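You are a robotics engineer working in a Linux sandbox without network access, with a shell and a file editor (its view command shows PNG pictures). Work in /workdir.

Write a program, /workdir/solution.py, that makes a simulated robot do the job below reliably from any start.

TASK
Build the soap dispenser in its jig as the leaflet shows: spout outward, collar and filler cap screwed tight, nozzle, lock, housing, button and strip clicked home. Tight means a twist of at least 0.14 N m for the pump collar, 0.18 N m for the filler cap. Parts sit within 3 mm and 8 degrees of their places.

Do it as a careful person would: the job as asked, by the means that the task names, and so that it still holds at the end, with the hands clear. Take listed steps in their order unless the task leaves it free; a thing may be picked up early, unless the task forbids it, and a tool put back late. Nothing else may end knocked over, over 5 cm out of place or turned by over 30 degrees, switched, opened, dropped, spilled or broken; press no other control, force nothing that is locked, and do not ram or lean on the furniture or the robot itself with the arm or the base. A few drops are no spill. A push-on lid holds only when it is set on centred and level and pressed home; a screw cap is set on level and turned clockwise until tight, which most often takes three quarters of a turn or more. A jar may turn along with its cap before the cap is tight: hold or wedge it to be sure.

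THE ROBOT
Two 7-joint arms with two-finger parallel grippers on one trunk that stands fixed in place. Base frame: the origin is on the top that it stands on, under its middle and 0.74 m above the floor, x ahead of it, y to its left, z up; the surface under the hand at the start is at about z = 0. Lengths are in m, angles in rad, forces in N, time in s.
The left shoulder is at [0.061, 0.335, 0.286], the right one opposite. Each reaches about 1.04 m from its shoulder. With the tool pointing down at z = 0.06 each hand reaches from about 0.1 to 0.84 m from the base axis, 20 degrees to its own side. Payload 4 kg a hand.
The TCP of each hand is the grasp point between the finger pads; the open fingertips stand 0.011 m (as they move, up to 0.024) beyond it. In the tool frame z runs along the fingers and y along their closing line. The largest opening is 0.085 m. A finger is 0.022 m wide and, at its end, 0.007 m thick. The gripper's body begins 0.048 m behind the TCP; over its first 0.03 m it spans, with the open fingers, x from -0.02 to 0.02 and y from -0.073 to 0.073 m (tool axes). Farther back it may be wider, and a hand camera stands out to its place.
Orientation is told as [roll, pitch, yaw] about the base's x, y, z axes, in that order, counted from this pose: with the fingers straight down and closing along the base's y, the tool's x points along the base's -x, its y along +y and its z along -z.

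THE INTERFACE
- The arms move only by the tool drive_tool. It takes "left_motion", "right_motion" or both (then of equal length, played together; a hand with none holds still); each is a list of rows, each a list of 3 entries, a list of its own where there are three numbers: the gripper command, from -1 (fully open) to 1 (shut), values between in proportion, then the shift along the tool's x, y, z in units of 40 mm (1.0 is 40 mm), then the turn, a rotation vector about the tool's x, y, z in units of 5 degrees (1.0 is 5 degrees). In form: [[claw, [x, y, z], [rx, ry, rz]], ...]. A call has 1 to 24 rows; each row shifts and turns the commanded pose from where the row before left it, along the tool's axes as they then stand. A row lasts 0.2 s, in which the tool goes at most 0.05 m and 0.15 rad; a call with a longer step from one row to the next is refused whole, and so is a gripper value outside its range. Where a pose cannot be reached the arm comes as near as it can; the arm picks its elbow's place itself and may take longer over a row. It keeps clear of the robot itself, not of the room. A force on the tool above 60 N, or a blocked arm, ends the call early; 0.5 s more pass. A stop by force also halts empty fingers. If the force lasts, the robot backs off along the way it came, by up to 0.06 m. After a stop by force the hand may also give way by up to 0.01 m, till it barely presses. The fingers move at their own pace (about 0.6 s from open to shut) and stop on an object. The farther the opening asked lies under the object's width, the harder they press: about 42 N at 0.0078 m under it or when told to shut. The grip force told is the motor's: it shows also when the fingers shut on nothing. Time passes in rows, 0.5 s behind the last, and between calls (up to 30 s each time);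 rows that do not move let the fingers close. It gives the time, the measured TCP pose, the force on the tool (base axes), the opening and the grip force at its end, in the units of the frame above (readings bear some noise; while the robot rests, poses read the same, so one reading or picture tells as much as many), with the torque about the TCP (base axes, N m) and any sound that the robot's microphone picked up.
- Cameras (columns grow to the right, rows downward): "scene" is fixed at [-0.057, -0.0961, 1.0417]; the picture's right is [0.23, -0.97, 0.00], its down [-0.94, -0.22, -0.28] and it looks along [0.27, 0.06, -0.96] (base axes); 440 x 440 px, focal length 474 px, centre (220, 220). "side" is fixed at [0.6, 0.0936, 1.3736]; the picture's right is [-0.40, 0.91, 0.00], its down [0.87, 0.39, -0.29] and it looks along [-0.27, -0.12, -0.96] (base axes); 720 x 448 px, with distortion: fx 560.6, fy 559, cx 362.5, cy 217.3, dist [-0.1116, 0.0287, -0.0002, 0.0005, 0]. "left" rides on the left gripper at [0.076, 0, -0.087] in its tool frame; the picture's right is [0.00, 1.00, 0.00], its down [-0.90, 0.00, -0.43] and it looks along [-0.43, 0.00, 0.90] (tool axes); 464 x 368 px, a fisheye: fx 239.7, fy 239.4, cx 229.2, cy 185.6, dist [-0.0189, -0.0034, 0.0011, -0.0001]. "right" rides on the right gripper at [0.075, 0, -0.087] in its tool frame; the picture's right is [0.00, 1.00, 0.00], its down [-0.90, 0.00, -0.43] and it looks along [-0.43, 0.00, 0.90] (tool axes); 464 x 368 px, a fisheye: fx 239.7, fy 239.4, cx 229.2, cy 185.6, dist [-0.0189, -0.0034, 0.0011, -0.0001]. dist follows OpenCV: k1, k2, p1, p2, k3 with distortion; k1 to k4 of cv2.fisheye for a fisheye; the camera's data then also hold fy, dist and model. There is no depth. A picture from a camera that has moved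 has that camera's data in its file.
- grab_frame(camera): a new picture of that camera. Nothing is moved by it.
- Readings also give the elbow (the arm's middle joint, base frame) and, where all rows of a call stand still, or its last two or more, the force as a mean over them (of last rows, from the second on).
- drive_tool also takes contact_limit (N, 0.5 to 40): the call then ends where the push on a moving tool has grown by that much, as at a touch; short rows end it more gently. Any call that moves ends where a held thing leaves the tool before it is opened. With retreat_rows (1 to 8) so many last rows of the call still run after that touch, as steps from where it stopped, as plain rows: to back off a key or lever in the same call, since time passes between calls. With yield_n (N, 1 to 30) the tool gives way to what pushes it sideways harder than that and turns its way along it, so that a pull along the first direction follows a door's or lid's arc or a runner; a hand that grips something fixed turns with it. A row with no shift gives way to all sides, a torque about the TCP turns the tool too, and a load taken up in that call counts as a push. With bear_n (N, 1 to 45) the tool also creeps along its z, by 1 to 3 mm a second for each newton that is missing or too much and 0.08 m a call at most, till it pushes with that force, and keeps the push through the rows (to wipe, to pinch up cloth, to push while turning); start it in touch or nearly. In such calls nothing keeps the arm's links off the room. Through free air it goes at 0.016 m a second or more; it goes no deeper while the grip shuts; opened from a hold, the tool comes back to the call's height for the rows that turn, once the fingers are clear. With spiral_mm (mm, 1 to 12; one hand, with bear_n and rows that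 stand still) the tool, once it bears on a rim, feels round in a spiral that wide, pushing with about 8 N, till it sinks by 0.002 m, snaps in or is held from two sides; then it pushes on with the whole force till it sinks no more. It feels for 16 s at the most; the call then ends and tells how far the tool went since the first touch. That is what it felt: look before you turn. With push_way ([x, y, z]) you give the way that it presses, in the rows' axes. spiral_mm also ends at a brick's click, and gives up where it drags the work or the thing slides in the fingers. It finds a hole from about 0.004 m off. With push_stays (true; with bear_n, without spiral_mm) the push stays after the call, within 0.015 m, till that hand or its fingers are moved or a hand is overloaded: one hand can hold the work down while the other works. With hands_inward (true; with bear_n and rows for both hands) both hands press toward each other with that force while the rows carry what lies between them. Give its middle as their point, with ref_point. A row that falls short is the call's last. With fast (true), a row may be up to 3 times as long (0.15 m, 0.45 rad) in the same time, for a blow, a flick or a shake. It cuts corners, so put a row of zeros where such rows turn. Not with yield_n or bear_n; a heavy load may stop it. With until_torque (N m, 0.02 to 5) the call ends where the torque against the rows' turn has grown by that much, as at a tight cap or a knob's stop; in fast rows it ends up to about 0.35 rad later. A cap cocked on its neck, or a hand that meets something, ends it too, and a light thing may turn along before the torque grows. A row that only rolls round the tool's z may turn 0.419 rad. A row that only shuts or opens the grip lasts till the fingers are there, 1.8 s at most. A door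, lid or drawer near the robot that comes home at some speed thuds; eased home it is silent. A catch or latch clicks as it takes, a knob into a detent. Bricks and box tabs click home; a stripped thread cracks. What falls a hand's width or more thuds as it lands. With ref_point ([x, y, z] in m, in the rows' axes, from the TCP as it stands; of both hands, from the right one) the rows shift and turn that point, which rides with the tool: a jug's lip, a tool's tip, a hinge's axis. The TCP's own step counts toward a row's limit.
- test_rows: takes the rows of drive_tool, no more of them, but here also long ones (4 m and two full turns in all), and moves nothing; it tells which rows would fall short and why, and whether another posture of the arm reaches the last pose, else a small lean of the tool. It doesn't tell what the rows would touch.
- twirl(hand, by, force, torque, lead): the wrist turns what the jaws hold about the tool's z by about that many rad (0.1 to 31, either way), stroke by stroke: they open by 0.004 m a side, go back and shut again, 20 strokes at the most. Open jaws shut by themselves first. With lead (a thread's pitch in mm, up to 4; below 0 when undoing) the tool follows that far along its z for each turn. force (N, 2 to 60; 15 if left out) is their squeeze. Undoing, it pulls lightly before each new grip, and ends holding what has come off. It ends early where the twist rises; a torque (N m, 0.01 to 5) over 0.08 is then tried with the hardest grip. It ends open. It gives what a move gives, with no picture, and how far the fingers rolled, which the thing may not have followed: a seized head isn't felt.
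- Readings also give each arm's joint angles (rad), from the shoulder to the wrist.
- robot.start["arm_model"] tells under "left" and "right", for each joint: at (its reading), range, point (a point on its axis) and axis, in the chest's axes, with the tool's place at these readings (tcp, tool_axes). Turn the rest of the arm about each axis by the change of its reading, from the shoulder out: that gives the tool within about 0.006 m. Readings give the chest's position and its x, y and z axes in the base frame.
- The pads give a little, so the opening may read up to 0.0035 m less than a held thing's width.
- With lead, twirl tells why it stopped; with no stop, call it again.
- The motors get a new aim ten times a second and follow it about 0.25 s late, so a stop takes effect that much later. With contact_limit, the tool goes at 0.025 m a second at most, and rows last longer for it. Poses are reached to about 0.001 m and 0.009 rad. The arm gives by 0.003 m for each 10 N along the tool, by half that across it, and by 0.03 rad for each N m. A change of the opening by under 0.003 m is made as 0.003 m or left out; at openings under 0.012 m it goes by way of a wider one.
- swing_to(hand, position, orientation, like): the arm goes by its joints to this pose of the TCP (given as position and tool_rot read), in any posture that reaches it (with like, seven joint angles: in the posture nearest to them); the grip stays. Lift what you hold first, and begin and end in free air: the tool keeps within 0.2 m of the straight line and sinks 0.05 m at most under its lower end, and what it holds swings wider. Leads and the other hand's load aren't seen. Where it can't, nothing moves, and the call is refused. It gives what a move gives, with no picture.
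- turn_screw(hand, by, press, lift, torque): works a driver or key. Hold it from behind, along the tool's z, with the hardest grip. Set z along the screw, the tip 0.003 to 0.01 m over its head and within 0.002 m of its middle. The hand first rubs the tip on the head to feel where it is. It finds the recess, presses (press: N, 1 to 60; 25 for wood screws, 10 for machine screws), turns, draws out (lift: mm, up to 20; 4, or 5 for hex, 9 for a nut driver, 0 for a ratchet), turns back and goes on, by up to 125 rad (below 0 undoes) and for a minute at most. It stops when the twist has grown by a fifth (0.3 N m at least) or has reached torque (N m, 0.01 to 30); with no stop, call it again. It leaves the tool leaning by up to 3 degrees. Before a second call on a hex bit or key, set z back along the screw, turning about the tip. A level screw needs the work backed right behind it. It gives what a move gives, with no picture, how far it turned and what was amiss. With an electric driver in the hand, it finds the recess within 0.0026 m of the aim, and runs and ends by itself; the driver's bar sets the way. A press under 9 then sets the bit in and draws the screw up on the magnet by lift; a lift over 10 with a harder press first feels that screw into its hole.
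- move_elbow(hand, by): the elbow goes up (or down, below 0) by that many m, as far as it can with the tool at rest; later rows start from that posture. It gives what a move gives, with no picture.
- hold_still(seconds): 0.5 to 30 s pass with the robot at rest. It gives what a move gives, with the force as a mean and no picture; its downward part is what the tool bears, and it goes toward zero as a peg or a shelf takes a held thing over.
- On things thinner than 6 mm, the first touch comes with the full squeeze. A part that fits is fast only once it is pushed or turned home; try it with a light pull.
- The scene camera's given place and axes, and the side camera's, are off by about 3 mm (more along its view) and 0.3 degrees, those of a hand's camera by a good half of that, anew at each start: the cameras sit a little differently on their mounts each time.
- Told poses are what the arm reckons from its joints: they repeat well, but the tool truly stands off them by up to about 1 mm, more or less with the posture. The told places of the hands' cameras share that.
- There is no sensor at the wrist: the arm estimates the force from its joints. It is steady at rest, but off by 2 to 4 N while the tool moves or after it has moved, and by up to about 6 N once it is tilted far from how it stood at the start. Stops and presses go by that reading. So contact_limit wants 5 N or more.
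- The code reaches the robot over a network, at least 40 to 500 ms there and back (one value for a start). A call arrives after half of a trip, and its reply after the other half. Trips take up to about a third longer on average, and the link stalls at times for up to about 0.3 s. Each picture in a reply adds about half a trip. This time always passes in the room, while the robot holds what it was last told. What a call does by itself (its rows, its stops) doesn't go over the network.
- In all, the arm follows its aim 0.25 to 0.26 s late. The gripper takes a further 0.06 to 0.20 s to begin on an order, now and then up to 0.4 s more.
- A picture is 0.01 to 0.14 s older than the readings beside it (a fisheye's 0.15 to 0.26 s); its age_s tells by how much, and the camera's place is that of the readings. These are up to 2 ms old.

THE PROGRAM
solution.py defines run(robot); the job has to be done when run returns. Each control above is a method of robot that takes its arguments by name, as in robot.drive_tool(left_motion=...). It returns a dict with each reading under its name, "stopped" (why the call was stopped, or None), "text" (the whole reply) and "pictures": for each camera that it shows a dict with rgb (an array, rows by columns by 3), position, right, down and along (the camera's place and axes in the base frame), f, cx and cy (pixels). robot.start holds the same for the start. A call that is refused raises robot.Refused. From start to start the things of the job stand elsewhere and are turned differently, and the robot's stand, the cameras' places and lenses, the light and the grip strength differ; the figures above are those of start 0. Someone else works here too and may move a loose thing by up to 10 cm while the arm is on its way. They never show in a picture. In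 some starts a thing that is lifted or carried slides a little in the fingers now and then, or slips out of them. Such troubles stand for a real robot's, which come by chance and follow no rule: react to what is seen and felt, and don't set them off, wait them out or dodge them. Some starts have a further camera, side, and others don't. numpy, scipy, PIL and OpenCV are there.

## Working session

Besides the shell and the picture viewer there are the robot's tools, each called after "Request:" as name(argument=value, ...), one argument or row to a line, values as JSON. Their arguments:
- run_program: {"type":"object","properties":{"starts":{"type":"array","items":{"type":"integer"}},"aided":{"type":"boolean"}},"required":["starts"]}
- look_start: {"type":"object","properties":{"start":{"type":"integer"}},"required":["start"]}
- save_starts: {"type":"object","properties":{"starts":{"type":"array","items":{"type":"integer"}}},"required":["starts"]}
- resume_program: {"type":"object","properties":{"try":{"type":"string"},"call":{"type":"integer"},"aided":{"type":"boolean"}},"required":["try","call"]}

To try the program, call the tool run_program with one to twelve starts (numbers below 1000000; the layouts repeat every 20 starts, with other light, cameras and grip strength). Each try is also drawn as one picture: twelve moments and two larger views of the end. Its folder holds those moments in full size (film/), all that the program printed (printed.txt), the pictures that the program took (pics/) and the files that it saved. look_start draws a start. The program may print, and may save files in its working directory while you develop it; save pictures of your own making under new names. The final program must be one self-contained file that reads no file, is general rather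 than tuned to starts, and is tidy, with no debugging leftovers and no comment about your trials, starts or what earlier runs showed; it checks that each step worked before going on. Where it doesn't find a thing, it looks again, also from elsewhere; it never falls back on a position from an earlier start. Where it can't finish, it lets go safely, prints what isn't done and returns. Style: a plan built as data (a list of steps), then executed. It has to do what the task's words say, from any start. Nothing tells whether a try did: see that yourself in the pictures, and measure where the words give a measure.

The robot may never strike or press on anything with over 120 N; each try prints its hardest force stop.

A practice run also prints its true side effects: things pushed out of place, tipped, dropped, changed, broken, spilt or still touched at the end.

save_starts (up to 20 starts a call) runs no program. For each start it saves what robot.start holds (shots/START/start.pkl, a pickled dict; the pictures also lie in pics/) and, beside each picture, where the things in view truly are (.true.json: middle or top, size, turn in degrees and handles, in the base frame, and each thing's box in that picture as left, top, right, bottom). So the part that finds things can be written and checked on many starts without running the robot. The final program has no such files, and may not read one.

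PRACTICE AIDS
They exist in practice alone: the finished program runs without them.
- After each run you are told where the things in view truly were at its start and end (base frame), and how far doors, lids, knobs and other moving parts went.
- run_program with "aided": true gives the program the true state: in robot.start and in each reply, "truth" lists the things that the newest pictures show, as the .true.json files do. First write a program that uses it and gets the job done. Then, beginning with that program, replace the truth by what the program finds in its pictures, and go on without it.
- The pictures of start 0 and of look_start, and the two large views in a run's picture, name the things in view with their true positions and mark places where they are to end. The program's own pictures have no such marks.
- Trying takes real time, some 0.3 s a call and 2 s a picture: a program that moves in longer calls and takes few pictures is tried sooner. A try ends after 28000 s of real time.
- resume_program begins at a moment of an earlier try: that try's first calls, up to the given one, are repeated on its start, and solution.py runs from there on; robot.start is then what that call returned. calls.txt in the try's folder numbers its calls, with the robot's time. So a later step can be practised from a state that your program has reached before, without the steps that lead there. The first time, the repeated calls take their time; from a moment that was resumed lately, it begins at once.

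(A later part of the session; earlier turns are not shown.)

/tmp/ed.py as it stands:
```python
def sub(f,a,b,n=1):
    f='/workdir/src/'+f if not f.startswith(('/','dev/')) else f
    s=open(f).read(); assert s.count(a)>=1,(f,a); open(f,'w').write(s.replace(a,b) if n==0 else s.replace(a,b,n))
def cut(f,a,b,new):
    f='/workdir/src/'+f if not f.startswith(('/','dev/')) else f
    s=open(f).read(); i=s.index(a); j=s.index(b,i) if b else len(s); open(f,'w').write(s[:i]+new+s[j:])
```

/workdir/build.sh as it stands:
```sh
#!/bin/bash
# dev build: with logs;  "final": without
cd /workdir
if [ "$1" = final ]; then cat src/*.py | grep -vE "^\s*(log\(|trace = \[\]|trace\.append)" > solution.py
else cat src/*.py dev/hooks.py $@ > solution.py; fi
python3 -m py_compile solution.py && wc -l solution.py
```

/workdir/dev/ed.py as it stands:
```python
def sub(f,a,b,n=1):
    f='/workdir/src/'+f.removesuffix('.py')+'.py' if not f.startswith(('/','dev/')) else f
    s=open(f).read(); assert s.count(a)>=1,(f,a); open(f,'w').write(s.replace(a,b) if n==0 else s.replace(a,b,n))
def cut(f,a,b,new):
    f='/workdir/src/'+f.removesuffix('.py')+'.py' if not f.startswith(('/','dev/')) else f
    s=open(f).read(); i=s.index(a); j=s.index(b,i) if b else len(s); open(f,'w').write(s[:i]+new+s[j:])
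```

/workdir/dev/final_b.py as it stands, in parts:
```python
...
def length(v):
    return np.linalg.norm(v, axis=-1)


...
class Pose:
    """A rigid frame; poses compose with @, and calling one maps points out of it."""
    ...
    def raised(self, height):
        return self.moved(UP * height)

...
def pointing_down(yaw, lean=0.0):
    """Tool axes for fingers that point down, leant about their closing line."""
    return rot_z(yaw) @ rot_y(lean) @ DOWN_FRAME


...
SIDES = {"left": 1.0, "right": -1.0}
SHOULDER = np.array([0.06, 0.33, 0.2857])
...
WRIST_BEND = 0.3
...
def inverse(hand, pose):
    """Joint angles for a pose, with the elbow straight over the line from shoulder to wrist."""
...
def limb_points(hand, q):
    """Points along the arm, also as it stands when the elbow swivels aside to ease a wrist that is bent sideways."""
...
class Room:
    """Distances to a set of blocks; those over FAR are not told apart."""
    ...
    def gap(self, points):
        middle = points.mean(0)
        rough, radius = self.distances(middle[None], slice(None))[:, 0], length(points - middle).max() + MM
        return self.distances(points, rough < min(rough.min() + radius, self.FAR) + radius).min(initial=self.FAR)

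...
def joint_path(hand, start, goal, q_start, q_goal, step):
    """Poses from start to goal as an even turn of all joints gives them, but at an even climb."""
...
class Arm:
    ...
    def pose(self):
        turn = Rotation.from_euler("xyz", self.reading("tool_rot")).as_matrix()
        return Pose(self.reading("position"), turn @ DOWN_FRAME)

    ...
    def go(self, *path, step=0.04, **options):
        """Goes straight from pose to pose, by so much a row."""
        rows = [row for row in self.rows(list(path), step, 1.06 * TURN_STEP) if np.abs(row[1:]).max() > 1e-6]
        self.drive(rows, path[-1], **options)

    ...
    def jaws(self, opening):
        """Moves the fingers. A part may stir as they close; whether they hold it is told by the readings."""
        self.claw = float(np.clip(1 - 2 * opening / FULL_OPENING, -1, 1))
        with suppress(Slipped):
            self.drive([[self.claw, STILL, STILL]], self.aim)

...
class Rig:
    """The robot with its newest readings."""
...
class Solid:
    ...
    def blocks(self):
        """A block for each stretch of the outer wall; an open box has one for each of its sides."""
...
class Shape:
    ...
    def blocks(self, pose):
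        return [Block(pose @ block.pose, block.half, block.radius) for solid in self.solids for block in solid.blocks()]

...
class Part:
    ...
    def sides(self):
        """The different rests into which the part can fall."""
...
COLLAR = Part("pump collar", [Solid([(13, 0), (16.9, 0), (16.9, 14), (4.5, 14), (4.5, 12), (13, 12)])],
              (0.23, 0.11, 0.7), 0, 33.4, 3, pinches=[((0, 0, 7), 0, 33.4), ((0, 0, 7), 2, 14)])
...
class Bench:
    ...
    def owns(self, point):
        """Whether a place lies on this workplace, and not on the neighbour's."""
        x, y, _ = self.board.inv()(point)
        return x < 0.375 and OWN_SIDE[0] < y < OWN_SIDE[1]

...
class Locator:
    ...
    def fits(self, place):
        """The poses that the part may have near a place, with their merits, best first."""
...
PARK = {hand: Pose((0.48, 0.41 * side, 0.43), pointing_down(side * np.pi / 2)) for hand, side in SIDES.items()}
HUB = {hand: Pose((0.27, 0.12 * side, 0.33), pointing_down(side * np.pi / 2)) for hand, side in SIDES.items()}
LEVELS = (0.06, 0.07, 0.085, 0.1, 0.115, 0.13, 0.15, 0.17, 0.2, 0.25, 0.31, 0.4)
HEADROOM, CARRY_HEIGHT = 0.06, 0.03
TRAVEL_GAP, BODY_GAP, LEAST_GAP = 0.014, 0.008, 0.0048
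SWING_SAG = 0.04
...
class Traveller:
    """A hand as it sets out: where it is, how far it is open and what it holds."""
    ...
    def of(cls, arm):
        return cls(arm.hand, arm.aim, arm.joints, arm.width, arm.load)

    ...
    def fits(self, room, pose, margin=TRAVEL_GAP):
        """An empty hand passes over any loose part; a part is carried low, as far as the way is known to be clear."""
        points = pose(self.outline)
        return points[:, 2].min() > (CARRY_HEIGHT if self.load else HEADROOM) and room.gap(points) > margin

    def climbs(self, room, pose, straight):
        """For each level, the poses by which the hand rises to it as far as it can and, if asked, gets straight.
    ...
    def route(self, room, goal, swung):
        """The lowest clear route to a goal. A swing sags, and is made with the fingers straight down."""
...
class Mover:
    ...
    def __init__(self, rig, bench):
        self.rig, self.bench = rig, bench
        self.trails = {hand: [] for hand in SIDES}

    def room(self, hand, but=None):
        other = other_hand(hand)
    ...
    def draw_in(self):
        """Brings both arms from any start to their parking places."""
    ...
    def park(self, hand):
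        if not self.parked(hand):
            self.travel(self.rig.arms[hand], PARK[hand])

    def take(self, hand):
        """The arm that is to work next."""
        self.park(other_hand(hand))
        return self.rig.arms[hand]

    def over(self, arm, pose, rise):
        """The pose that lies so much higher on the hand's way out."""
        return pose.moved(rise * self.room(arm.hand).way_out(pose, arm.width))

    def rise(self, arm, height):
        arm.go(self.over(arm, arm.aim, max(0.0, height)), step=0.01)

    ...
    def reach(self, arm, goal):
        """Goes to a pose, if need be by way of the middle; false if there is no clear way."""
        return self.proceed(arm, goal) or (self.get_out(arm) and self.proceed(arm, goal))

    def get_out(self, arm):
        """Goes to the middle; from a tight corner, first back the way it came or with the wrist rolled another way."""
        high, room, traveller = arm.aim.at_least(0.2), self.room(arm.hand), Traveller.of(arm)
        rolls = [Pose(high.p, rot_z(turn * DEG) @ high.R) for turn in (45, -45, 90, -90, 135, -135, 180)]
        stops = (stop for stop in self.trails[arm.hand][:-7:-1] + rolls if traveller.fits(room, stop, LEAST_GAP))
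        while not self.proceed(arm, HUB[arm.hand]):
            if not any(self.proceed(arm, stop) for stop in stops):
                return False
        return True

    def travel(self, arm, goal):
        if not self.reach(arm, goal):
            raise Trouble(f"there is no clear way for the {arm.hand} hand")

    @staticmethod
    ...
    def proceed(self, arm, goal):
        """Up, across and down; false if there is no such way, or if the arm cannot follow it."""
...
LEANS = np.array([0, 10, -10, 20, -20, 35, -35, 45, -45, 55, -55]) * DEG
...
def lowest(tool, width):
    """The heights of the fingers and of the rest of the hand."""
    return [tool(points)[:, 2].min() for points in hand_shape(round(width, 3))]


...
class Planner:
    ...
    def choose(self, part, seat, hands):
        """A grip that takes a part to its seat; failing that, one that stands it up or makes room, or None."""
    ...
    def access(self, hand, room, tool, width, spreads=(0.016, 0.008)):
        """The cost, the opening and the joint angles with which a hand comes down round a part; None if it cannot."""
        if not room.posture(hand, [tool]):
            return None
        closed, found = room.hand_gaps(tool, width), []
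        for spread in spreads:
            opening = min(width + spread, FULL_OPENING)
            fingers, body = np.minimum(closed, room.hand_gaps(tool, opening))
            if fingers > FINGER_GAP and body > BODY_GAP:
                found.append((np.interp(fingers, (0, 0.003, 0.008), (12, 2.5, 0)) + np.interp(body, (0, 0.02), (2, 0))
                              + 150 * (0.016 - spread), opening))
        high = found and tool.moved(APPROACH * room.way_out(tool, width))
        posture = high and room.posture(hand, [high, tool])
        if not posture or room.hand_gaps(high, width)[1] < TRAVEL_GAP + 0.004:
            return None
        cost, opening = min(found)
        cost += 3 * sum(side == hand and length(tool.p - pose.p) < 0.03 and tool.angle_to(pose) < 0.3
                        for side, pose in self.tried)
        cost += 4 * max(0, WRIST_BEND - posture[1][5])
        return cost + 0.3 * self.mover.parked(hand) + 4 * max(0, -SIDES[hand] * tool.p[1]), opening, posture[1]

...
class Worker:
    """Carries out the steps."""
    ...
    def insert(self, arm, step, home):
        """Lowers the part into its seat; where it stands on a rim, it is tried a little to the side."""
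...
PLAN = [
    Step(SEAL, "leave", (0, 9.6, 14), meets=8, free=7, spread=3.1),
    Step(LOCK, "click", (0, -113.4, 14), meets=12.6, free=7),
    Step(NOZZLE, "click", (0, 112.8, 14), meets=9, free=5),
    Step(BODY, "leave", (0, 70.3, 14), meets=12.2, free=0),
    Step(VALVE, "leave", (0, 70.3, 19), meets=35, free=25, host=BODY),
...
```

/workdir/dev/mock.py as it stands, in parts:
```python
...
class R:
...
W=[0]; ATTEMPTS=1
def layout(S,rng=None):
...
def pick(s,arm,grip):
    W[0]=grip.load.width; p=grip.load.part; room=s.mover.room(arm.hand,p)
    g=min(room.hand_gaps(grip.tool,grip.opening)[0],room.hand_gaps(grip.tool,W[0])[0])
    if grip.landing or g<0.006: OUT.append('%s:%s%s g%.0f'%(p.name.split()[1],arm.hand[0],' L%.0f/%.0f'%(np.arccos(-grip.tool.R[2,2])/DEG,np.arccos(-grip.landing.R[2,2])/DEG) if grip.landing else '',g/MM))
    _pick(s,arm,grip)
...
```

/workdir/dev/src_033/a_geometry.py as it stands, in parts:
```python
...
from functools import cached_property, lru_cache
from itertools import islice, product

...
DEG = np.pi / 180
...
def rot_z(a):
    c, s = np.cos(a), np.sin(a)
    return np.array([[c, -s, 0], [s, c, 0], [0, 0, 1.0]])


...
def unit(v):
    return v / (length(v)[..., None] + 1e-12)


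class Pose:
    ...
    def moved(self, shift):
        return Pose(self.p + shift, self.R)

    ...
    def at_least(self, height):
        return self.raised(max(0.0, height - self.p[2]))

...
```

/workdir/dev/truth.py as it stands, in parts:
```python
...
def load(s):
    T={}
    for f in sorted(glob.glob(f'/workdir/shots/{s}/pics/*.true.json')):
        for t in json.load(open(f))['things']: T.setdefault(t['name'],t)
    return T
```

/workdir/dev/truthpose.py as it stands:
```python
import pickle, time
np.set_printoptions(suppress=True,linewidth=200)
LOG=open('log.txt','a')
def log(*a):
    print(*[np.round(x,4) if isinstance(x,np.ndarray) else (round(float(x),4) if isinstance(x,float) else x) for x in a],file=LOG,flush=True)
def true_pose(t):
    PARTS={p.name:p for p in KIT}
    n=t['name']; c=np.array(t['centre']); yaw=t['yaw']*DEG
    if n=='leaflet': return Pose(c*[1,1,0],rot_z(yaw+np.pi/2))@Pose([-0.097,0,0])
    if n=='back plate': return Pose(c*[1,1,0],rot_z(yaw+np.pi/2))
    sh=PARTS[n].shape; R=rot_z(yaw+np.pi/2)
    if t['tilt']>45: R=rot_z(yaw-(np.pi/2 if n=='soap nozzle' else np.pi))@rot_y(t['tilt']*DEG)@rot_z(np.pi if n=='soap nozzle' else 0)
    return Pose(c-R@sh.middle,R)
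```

```bash
cd /workdir; export OMP_NUM_THREADS=1 OPENBLAS_NUM_THREADS=1; cat > /tmp/rt.py <<'EOF'
__name__='x'
exec(open('/workdir/dev/mock.py').read())
S=17; r=R(S); W_=Worker(r); b=W_.bench; b.board,b.leaflet,b.loose=layout(S); b.plate=b.board
for st in PLAN[:7]: b.seated[st.part]=st.seat; del b.loose[st.part]
room=W_.mover.room('right')
for goal in (Pose([0.274,0.354,0.087],pointing_down(-np.pi/2)),Pose([0.274,0.284,0.11],pointing_down(-np.pi/2))):
  for name,start in (('hub',HUB['right']),('park',PARK['right'])):
    T=Traveller('right',start,inverse('right',start),0.0494)
    print(name,goal.p,[bool(T.route(room,goal,s)) for s in (False,True)])
    for swung in (True,False):
      sag=SWING_SAG*swung
      for lv,up,down in zip(LEVELS,T.climbs(room,T.pose,swung),T.climbs(room,goal,swung)):
        posture = up and down and room.posture('right', down[::-1] + [goal])
        if not posture: print('  ',swung,lv,'no posture',down and np.round(inverse('right',down[-1]),2)); continue
        s,e=up[-1],down[-1]; j=inverse('right',s)
        across=joint_path('right',s,e,j,posture[0],0.045)
        print('  ',swung,lv,'z',round(e.p[2],3),'minz %.3f gap %.3f limbs %.3f'%(min(p.raised(-sag)(T.outline)[:,2].min() for p in across),min(room.gap(p.raised(-sag)(T.outline)) for p in across),min(room.gap(limb_points('right',q)) for q in np.linspace(j,posture[0],7)[2:])))
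    break
EOF
python3 /tmp/rt.py
```

```text
hub [0.274 0.354 0.087] [True, False]
   True 0.06 z 0.087 minz 0.026 gap 0.014 limbs 0.091
   True 0.07 z 0.087 minz 0.026 gap 0.014 limbs 0.091
   True 0.085 z 0.087 minz 0.026 gap 0.014 limbs 0.091
   True 0.1 z 0.1 minz 0.039 gap 0.026 limbs 0.091
   True 0.115 z 0.1 minz 0.039 gap 0.026 limbs 0.091
   True 0.13 z 0.1 minz 0.039 gap 0.026 limbs 0.091
   True 0.15 z 0.1 minz 0.039 gap 0.026 limbs 0.091
   True 0.17 z 0.1 minz 0.039 gap 0.026 limbs 0.091
   True 0.2 z 0.1 minz 0.039 gap 0.026 limbs 0.091
   True 0.25 z 0.1 minz 0.039 gap 0.026 limbs 0.091
   True 0.31 z 0.1 minz 0.039 gap 0.026 limbs 0.091
   True 0.4 z 0.1 minz 0.039 gap 0.026 limbs 0.091
   False 0.06 z 0.087 minz 0.066 gap 0.033 limbs 0.091
   False 0.07 z 0.087 minz 0.066 gap 0.033 limbs 0.091
   False 0.085 z 0.087 minz 0.066 gap 0.033 limbs 0.091
   False 0.1 z 0.1 minz 0.079 gap 0.028 limbs 0.091
   False 0.115 z 0.1 minz 0.079 gap 0.028 limbs 0.091
   False 0.13 z 0.1 minz 0.079 gap 0.028 limbs 0.091
   False 0.15 z 0.1 minz 0.079 gap 0.028 limbs 0.091
   False 0.17 z 0.1 minz 0.079 gap 0.028 limbs 0.091
   False 0.2 z 0.1 minz 0.079 gap 0.028 limbs 0.091
   False 0.25 z 0.1 minz 0.079 gap 0.028 limbs 0.091
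   False 0.31 z 0.1 minz 0.079 gap 0.028 limbs 0.091
   False 0.4 z 0.1 minz 0.079 gap 0.018 limbs 0.091
hub [0.274 0.284 0.11 ] [True, True]
   True 0.06 z 0.11 minz 0.049 gap 0.021 limbs 0.118
   True 0.07 z 0.11 minz 0.049 gap 0.021 limbs 0.118
   True 0.085 z 0.11 minz 0.049 gap 0.021 limbs 0.118
   True 0.1 z 0.11 minz 0.049 gap 0.021 limbs 0.118
   True 0.115 z 0.115 minz 0.054 gap 0.025 limbs 0.117
   True 0.13 z 0.13 minz 0.069 gap 0.033 limbs 0.113
   True 0.15 z 0.15 minz 0.089 gap 0.048 limbs 0.109
   True 0.17 z 0.17 minz 0.109 gap 0.058 limbs 0.104
   True 0.2 z 0.2 minz 0.139 gap 0.050 limbs 0.097
   True 0.25 z 0.25 minz 0.189 gap 0.038 limbs 0.085
   True 0.31 z 0.25 minz 0.189 gap 0.038 limbs 0.085
   True 0.4 z 0.25 minz 0.189 gap 0.038 limbs 0.085
   False 0.06 z 0.11 minz 0.089 gap 0.048 limbs 0.118
   False 0.07 z 0.11 minz 0.089 gap 0.048 limbs 0.118
   False 0.085 z 0.11 minz 0.089 gap 0.048 limbs 0.118
   False 0.1 z 0.11 minz 0.089 gap 0.048 limbs 0.118
   False 0.115 z 0.115 minz 0.094 gap 0.052 limbs 0.117
   False 0.13 z 0.13 minz 0.109 gap 0.058 limbs 0.113
   False 0.15 z 0.15 minz 0.129 gap 0.053 limbs 0.109
   False 0.17 z 0.17 minz 0.149 gap 0.048 limbs 0.104
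   False 0.2 z 0.2 minz 0.179 gap 0.040 limbs 0.097
   False 0.25 z 0.25 minz 0.229 gap 0.027 limbs 0.085
   False 0.31 z 0.25 minz 0.229 gap 0.027 limbs 0.085
   False 0.4 z 0.25 minz 0.229 gap 0.027 limbs 0.085
```

```bash
cd /workdir; export OMP_NUM_THREADS=1 OPENBLAS_NUM_THREADS=1; sed -n '/^class Pose/,/^def play/p' src/a_geometry.py; cat > dev/ways.py <<'EOF'
"""For grips that the planner chooses (parts also displaced): can the hand get there from park, and back empty?"""
import sys,os
os.environ['MK']='/tmp/mk'+sys.argv[1]
ARGS=sys.argv[1:]
__name__='x'
exec(open('/workdir/dev/mock.py').read())
def log(*a): pass
Rig.call=_call
def make():
    rng=np.random.default_rng(int(ARGS[0])); out=[]; t0=time.time()
    while time.time()-t0<float(ARGS[1]):
        S=int(rng.integers(20))
        try: J,L,loose=layout(S)
        except KeyError: continue
        w=Worker(R(S)); b=w.bench; b.board,b.leaflet,b.loose=J,L,loose; b.plate=J; w.mover.draw_in()
        k=int(rng.integers(len(PLAN)))
        for st in PLAN[:k]: b.seated[st.part]=st.seat; del b.loose[st.part]
        st=PLAN[k]; part=st.part; P=b.loose[part]
        a=rng.uniform(0,2*np.pi); P=P.moved(rng.uniform(0,0.1)*np.array([np.cos(a),np.sin(a),0]))
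        if rng.random()<0.25: P=Pose(P.p*[1,1,0],rot_z(rng.uniform(0,6.3)))@part.sides[rng.integers(len(part.sides))]
        if Room(b.blocks(but=part)).gap(P(part.shape.skin))<0.003 or not b.owns(P.p): continue
        b.loose[part]=P
        for hands in (['left'],['right']):
            g=w.planner.choose(part,J@st.seat,hands)
            if g: out.append((S,k,(P.p,P.R),g.hand,(g.tool.p,g.tool.R),g.opening,g.load.width,g.load.part.name,(g.load.pose.p,g.load.pose.R),g.landing and (g.landing.p,g.landing.R)))
    pickle.dump(out,open('/tmp/ways%s.pkl'%ARGS[0],'wb')); print(len(out))
def check():
    n=0; bad=0
    for i,(S,k,P,hand,tool,opening,width,name,lp,landing) in enumerate(pickle.load(open('/tmp/ways%s.pkl'%ARGS[0],'rb'))):
        W[0]=0; J,L,loose=layout(S); w=Worker(R(S)); b=w.bench; b.board,b.leaflet,b.loose=J,L,loose; b.plate=J; w.mover.draw_in()
        for st in PLAN[:k]: b.seated[st.part]=st.seat; del b.loose[st.part]
        st=PLAN[k]; b.loose[st.part]=Pose(*P); tool=Pose(*tool); arm=w.mover.take(hand); stage='in'; n+=1
        try:
            arm.jaws(opening); clear=max(0.04,HEADROOM+0.004-lowest(tool,width)[0])
            w.mover.travel(arm,w.mover.over(arm,tool,clear)); arm.go(tool)
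            stage='out'; w.mover.rise(arm,0.13-arm.aim.p[2]); w.mover.park(hand)
        except Trouble as t:
            bad+=1; print(i,S,name,hand,stage,t,np.round(tool.p,3),'yaw %.0f lean %.0f'%(tool.yaw/DEG,180-tool.tilt/DEG),'landing' if landing else 'direct',np.round(inverse(hand,tool),2),flush=True)
    print('bad',bad,'of',n)
make() if len(ARGS)>1 else check()
EOF
(python3 dev/ways.py 0 200 & python3 dev/ways.py 1 200; wait); (timeout 330 python3 dev/ways.py 0 > /tmp/w0.txt 2>&1 & timeout 330 python3 dev/ways.py 1 > /tmp/w1.txt 2>&1; wait); cat /tmp/w0.txt /tmp/w1.txt
```

```text
class Pose:
    """A rigid frame; poses compose with @, and calling one maps points out of it."""

    def __init__(self, p=(0, 0, 0), R=None):
        self.p = np.array(p, float)
        self.R = np.eye(3) if R is None else np.array(R, float)

    def __matmul__(self, other):
        return Pose(self(other.p), self.R @ other.R)

    def __call__(self, points):
        return np.asarray(points, float) @ self.R.T + self.p

    def inv(self):
        return Pose(-self.p @ self.R, self.R.T)

    def moved(self, shift):
        return Pose(self.p + shift, self.R)

    def raised(self, height):
        return self.moved(UP * height)

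    def changed(self, values):
        """Shifted along its own axes by the first three values, and turned about them by the last three."""
        return self @ Pose(values[:3], rot_about(values[3:]))

    def at_least(self, height):
        return self.raised(max(0.0, height - self.p[2]))

    def towards(self, other, share):
        turn = rot_about(turn_vector(self.R.T @ other.R) * share)
        return Pose(self.p + (other.p - self.p) * share, self.R @ turn)

    def steps_to(self, other, count):
        return [self.towards(other, share) for share in np.linspace(0, 1, count + 1)[1:]]

    def angle_to(self, other):
        return np.arccos(np.clip((np.sum(self.R * other.R) - 1) / 2, -1, 1))

    @property
    def yaw(self):
        return np.arctan2(-self.R[0, 1], self.R[1, 1])

    @property
    def tilt(self):
        return np.arccos(np.clip(self.R[2, 2], -1, 1))


def play(x=0, y=0, z=0, roll=0, pitch=0, yaw=0):
33
10
bad 0 of 10
23 3 front strip left out there is no clear way for the left hand [ 0.366 -0.413  0.027] yaw 143 lean 35 landing [ 1.32  1.18  0.    0.94  0.66  0.62 -1.14]
bad 1 of 33
```

```bash
cd /workdir; export OMP_NUM_THREADS=1 OPENBLAS_NUM_THREADS=1; cat > dev/ways.py <<'EOF'
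"""For poses that the planner finds accessible: can the hand get there from park, and back empty?"""
import sys,os
os.environ['MK']='/tmp/mk'+sys.argv[1]
ARGS=sys.argv[1:]
__name__='x'
exec(open('/workdir/dev/mock.py').read())
def log(*a): pass
Rig.call=_call
rng=np.random.default_rng(int(ARGS[0])); t0=time.time(); n=bad=0; LAY={}
for S in range(20):
    try: LAY[S]=layout(S)
    except KeyError: pass
while n<int(ARGS[1]):
    S=int(rng.choice(list(LAY))); J,L,loose=LAY[S]; k=int(rng.integers(len(PLAN))); hand=['left','right'][rng.integers(2)]
    p=[rng.uniform(0.08,0.62),J.p[1]+rng.uniform(-0.36,0.45),0.024]; lean=0 if rng.random()<0.5 else rng.choice(LEANS)
    tool=Pose(p,pointing_down(rng.uniform(0,6.3),lean)); width=0.025
    w=Worker(R(S)); b=w.bench; b.board,b.leaflet,b.loose=J,L,dict(loose); b.plate=J
    for st in PLAN[:k]: b.seated[st.part]=st.seat; del b.loose[st.part]
    acc=w.planner.access(hand,w.mover.room(hand),tool,width)
    if not acc or acc[0]>7 or lowest(tool,width)[1]<BODY_GAP: continue
    w.mover.draw_in(); arm=w.mover.take(hand); stage='in'; n+=1; opening=acc[1]; t1=time.time()
    try:
        arm.jaws(opening); clear=max(0.04,HEADROOM+0.004-lowest(tool,width)[0])
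        w.mover.travel(arm,w.mover.over(arm,tool,clear)); arm.go(tool)
        stage='out'; w.mover.rise(arm,0.13-arm.aim.p[2]); w.mover.park(hand)
    except Trouble as t:
        bad+=1; print(n,S,hand,stage,np.round(tool.p,3),'jig',np.round(J.p[:2],2),'yaw %.0f lean %.0f'%(tool.yaw/DEG,lean/DEG),np.round(inverse(hand,tool),2),'%.0fs'%(time.time()-t1),flush=True)
print('bad',bad,'of',n,'cpu %.0f'%(time.time()-t0))
EOF
(timeout 330 python3 dev/ways.py 0 200 > /tmp/w0.txt 2>&1 & timeout 330 python3 dev/ways.py 1 200 > /tmp/w1.txt 2>&1; wait); cat /tmp/w0.txt /tmp/w1.txt
```

```text
4 18 right in [0.304 0.342 0.024] jig [0.37 0.03] yaw 132 lean 0 [ 1.22  1.31  0.    0.46  0.    1.38 -2.06] 1s
14 18 right out [0.158 0.277 0.024] jig [0.37 0.03] yaw 155 lean -10 [ 1.33  0.99  0.    1.23 -0.22  0.9  -1.63] 1s
72 9 left in [ 0.419 -0.188  0.024] jig [0.32 0.03] yaw -124 lean 35 [ 1.2   1.38  0.    0.48  0.49  1.66 -2.23] 1s
bad 3 of 200 cpu 62
bad 0 of 200 cpu 59
```

```bash
cd /workdir; export OMP_NUM_THREADS=1 OPENBLAS_NUM_THREADS=1; rm -rf dev/src_034; cp -r src dev/src_034; python3 - <<'EOF'
import sys
sys.path.insert(0,'/workdir/dev')
from ed import *
sub('i_move','''        return self.proceed(arm, goal) or (self.get_out(arm) and self.proceed(arm, goal))

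    def get_out(self, arm):
        """Goes to the middle; from a tight corner, first back the way it came or with the wrist rolled another way."""
        high, room, traveller = arm.aim.at_least(0.2), self.room(arm.hand), Traveller.of(arm)
        rolls = [Pose(high.p, rot_z(turn * DEG) @ high.R) for turn in (45, -45, 90, -90, 135, -135, 180)]
        stops = (stop for stop in self.trails[arm.hand][:-7:-1] + rolls if traveller.fits(room, stop, LEAST_GAP))
        while not self.proceed(arm, HUB[arm.hand]):
            if not any(self.proceed(arm, stop) for stop in stops):
                return False
        return True
''','''        return self.proceed(arm, goal) or (self.get_out(arm) and self.get_in(arm, goal))

    def stages(self, arm, pose):
        """Poses with room for the hand that lie a little way from a pose toward the middle, or toward the shoulder."""
        room, traveller = self.room(arm.hand), Traveller.of(arm)
        ways = [unit((point - pose.p) * [1, 1, 0]) for point in (HUB[arm.hand].p, SHOULDER * [1, SIDES[arm.hand], 1])]
        stops = (pose.moved(far * way).at_least(height)
                 for height, far, way in product((0.15, 0.11), (0.05, 0.1, 0.15), ways))
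        return (stop for stop in stops if traveller.fits(room, stop) and room.posture(arm.hand, [stop]))

    def get_in(self, arm, goal):
        """Goes on from the middle; to a pose that has no room for a swing, by way of one that has."""
        return self.proceed(arm, goal) or any(self.proceed(arm, stop) and self.proceed(arm, goal)
                                              for stop in islice(self.stages(arm, goal), 4))

    def get_out(self, arm):
        """Goes to the middle; from a tight corner, first back the way it came, rolled another way or a little aside."""
        high, room, traveller = arm.aim.at_least(0.2), self.room(arm.hand), Traveller.of(arm)
        rolls = [Pose(high.p, rot_z(turn * DEG) @ high.R) for turn in (45, -45, 90, -90, 135, -135, 180)]
        stops = chain((stop for stop in self.trails[arm.hand][:-7:-1] + rolls if traveller.fits(room, stop, LEAST_GAP)),
                      self.stages(arm, arm.aim))
        while not self.proceed(arm, HUB[arm.hand]):
            if not any(self.proceed(arm, stop) for stop in stops):
                return False
        return True
''')
sub('a_geometry','from itertools import ','from itertools import chain, ')
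EOF
head -12 src/a_geometry.py
(timeout 500 python3 dev/ways.py 0 1000 > /tmp/w0.txt 2>&1 & timeout 500 python3 dev/ways.py 1 1000 > /tmp/w1.txt 2>&1; wait); cat /tmp/w0.txt /tmp/w1.txt
```

```text
"""Builds the soap dispenser in its jig, in the order of the leaflet."""
from contextlib import suppress
from dataclasses import dataclass
from functools import cached_property, lru_cache
from itertools import chain, islice, product

import cv2
import numpy as np
from scipy.optimize import linear_sum_assignment
from scipy.spatial import ConvexHull
from scipy.spatial.transform import Rotation

211 9 right in [0.191 0.205 0.024] jig [0.32 0.03] yaw -81 lean 35 [ 1.16  0.8   0.    2.05  0.93 -0.39 -0.41] 2s
283 1 left in [ 0.294 -0.264  0.024] jig [ 0.42 -0.02] yaw -56 lean -20 [1.24 0.89 0.   1.53 0.23 0.4  2.67] 1s
627 19 right in [0.23  0.319 0.024] jig [ 0.42 -0.02] yaw -85 lean 45 [ 1.15  0.95  0.    1.77  0.9  -0.46 -0.47] 2s
886 11 right out [0.546 0.136 0.024] jig [ 0.42 -0.02] yaw 131 lean 45 [ 1.07  1.45  0.    0.42  0.72  1.6  -2.03] 5s
954 4 right out [0.586 0.403 0.024] jig [0.42 0.08] yaw -157 lean 45 [ 1.11  1.5   0.    0.31  0.69  0.81 -1.06] 1s
bad 5 of 1000 cpu 322
250 3 right in [0.388 0.3   0.024] jig [ 0.37 -0.07] yaw -29 lean -10 [1.17 1.31 0.   0.47 0.18 1.38 1.43] 1s
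918 11 right in [0.122 0.272 0.024] jig [ 0.42 -0.02] yaw 103 lean -35 [ 1.34  0.84  0.    1.89  1.05 -0.29  2.49] 2s
963 19 left in [ 0.316 -0.308  0.024] jig [ 0.42 -0.02] yaw -56 lean -20 [1.23 0.97 0.   1.32 0.17 0.52 2.76] 1s
bad 3 of 1000 cpu 326
```

```bash
cd /workdir; export OMP_NUM_THREADS=1 OPENBLAS_NUM_THREADS=1; python3 - <<'EOF'
import sys
sys.path.insert(0,'/workdir/dev')
from ed import *
sub('i_move','''        self.trails = {hand: [] for hand in SIDES}
''','''        self.trails = {hand: [] for hand in SIDES}
        self.unreached = {hand: [] for hand in SIDES}
''')
sub('i_move','''        if not self.reach(arm, goal):
            raise''','''        if not self.reach(arm, goal):
            self.unreached[arm.hand].append(goal.p)
            raise''')
sub('j_grip','''        cost += 4 * max(0, WRIST_BEND - posture[1][5])
''','''        cost += 2 * sum(length((tool.p - place)[:2]) < 0.04 for place in self.mover.unreached[hand])
        cost += 4 * max(0, WRIST_BEND - posture[1][5])
''')
EOF
cat > /tmp/rt2.py <<'EOF'
__name__='x'
exec(open('/workdir/dev/mock.py').read())
S=17; r=R(S); w=Worker(r); b=w.bench; b.board,b.leaflet,b.loose=layout(S); b.plate=b.board; w.mover.draw_in()
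for st in PLAN[:7]: b.seated[st.part]=st.seat; del b.loose[st.part]
st=PLAN[7]
g=w.planner.choose(COLLAR,b.plate@st.seat,SIDES); arm=w.mover.take(g.hand); w.pick(arm,g); print('picked from park',g.hand)
b.loose[COLLAR]=layout(S)[2][COLLAR]
for i in range(5):
    w.mover.unreached['right'].append(g.tool.p); t0=time.time()
    h=w.planner.choose(COLLAR,b.plate@st.seat,SIDES); print(i,h and (h.hand,h.load.part.name,round(180-h.tool.tilt/DEG),h.landing and np.round(h.landing.p,2)),round(time.time()-t0))
EOF
python3 /tmp/rt2.py; tail -n 8 /tmp/mk/log.txt | cut -c1-200
(MK=/tmp/mka timeout 500 python3 dev/mock.py 0 1 2 3 4 5 6 7 8 9 > /tmp/m0.txt 2>&1 & MK=/tmp/mkb timeout 500 python3 dev/mock.py 10 11 12 13 14 15 16 17 18 19 > /tmp/m1.txt 2>&1; wait); cat /tmp/m0.txt /tmp/m1.txt
```

```text
picked from park right
0 ('right', 'pump collar', 0, None) 0
1 ('right', 'pump collar', 0, None) 0
2 ('right', 'pump collar', 0, None) 0
3 ('left', 'pump collar', 10, array([0.35, 0.34, 0.03])) 4
4 ('left', 'pump collar', 10, array([0.35, 0.34, 0.03])) 3
4/0/11 pick pump collar right  [0.274 0.354 0.026] -90.0 0.0 0.0494 0.0334
5/0/12 travel right swing 1 11 1 z 0.43 0.33 [ 0.27 -0.12  0.33] -90.0 0.0 [-0.19  0.28  0.    1.13  0.    1.73  1.76] [ 0.79 -0.02  0.    1.81  0.    1.36  0.79]
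6/0/16 travel right swing 1 12 1 z 0.33 0.15 [0.274 0.304 0.15 ] -90.0 0.0 [ 0.79 -0.02  0.    1.81  0.    1.36  0.79] [1.25 1.02 0.   0.7  0.   1.42 0.32]
8/0/20 travel right rows 1 3 1 z 0.15 0.0873 [0.274 0.354 0.087] -90.0 0.0 [1.25 1.02 0.   0.7  0.   1.42 0.32] [1.27 1.27 0.   0.34 0.   1.53 0.3 ]
11/0/25    width 0.0334 0.0334 20.0 [ 0.  0. -0.]
11/0/25    held [ 0.  0. -0.] sup 1 
== 10 The dispenser is built.
   t 888 calls 549 cpu 43 barrel:r L20/58 g38; nozzle:l L20/20 g103; nozzle:r L35/55 g56
== 11 The dispenser is built.
   t 962 calls 601 cpu 45 barrel:l L20/58 g13; nozzle:l L35/35 g43; nozzle:r L20/58 g18; tank:r L35/35 g53; cap:r L20/20 g16
== 12 The dispenser is built.
   t 975 calls 609 cpu 59 barrel:l L20/58 g93; nozzle:l L45/45 g7; button:l L20/20 g49; tank:l L10/10 g59; cap:l L35/35 g35
== 13 The dispenser is built.
   t 910 calls 575 cpu 64 barrel:l L0/0 g2; barrel:l L20/58 g19; nozzle:l L35/55 g17; button:l L35/35 g20
== 14 The dispenser is built.
   t 885 calls 548 cpu 43 barrel:l L20/58 g28; nozzle:l L20/58 g56; collar:l g5; button:l L35/35 g13
== 15 The dispenser is built.
   t 922 calls 555 cpu 58 barrel:l L35/51 g40; nozzle:l L10/10 g23; nozzle:r L20/58 g29
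== 16 The dispenser is built.
   t 864 calls 526 cpu 32 barrel:l L10/58 g16; nozzle:l L20/58 g10
== 17 The dispenser is built.
   t 845 calls 523 cpu 50 barrel:l L35/51 g35; nozzle:l L45/45 g80
== 18 The dispenser is built.
   t 860 calls 547 cpu 35 barrel:l L20/58 g16; nozzle:l L0/0 g36; nozzle:l L20/58 g26
== 19 The dispenser is built.
   t 919 calls 554 cpu 41 barrel:l L20/58 g17; nozzle:l L10/10 g68; nozzle:l L35/55 g64
```

```bash
cd /workdir; export OMP_NUM_THREADS=1 OPENBLAS_NUM_THREADS=1; grep -c "pick filler cap" /tmp/mka/log.txt; grep -c TROUBLE /tmp/mka/log.txt; ./build.sh final; python3 /tmp/unused.py; awk 'length>120' solution.py; cp solution.py dev/final_c.py
```

```text
5
0
2355 solution.py
def run
arg leave home
def click
def screw
```

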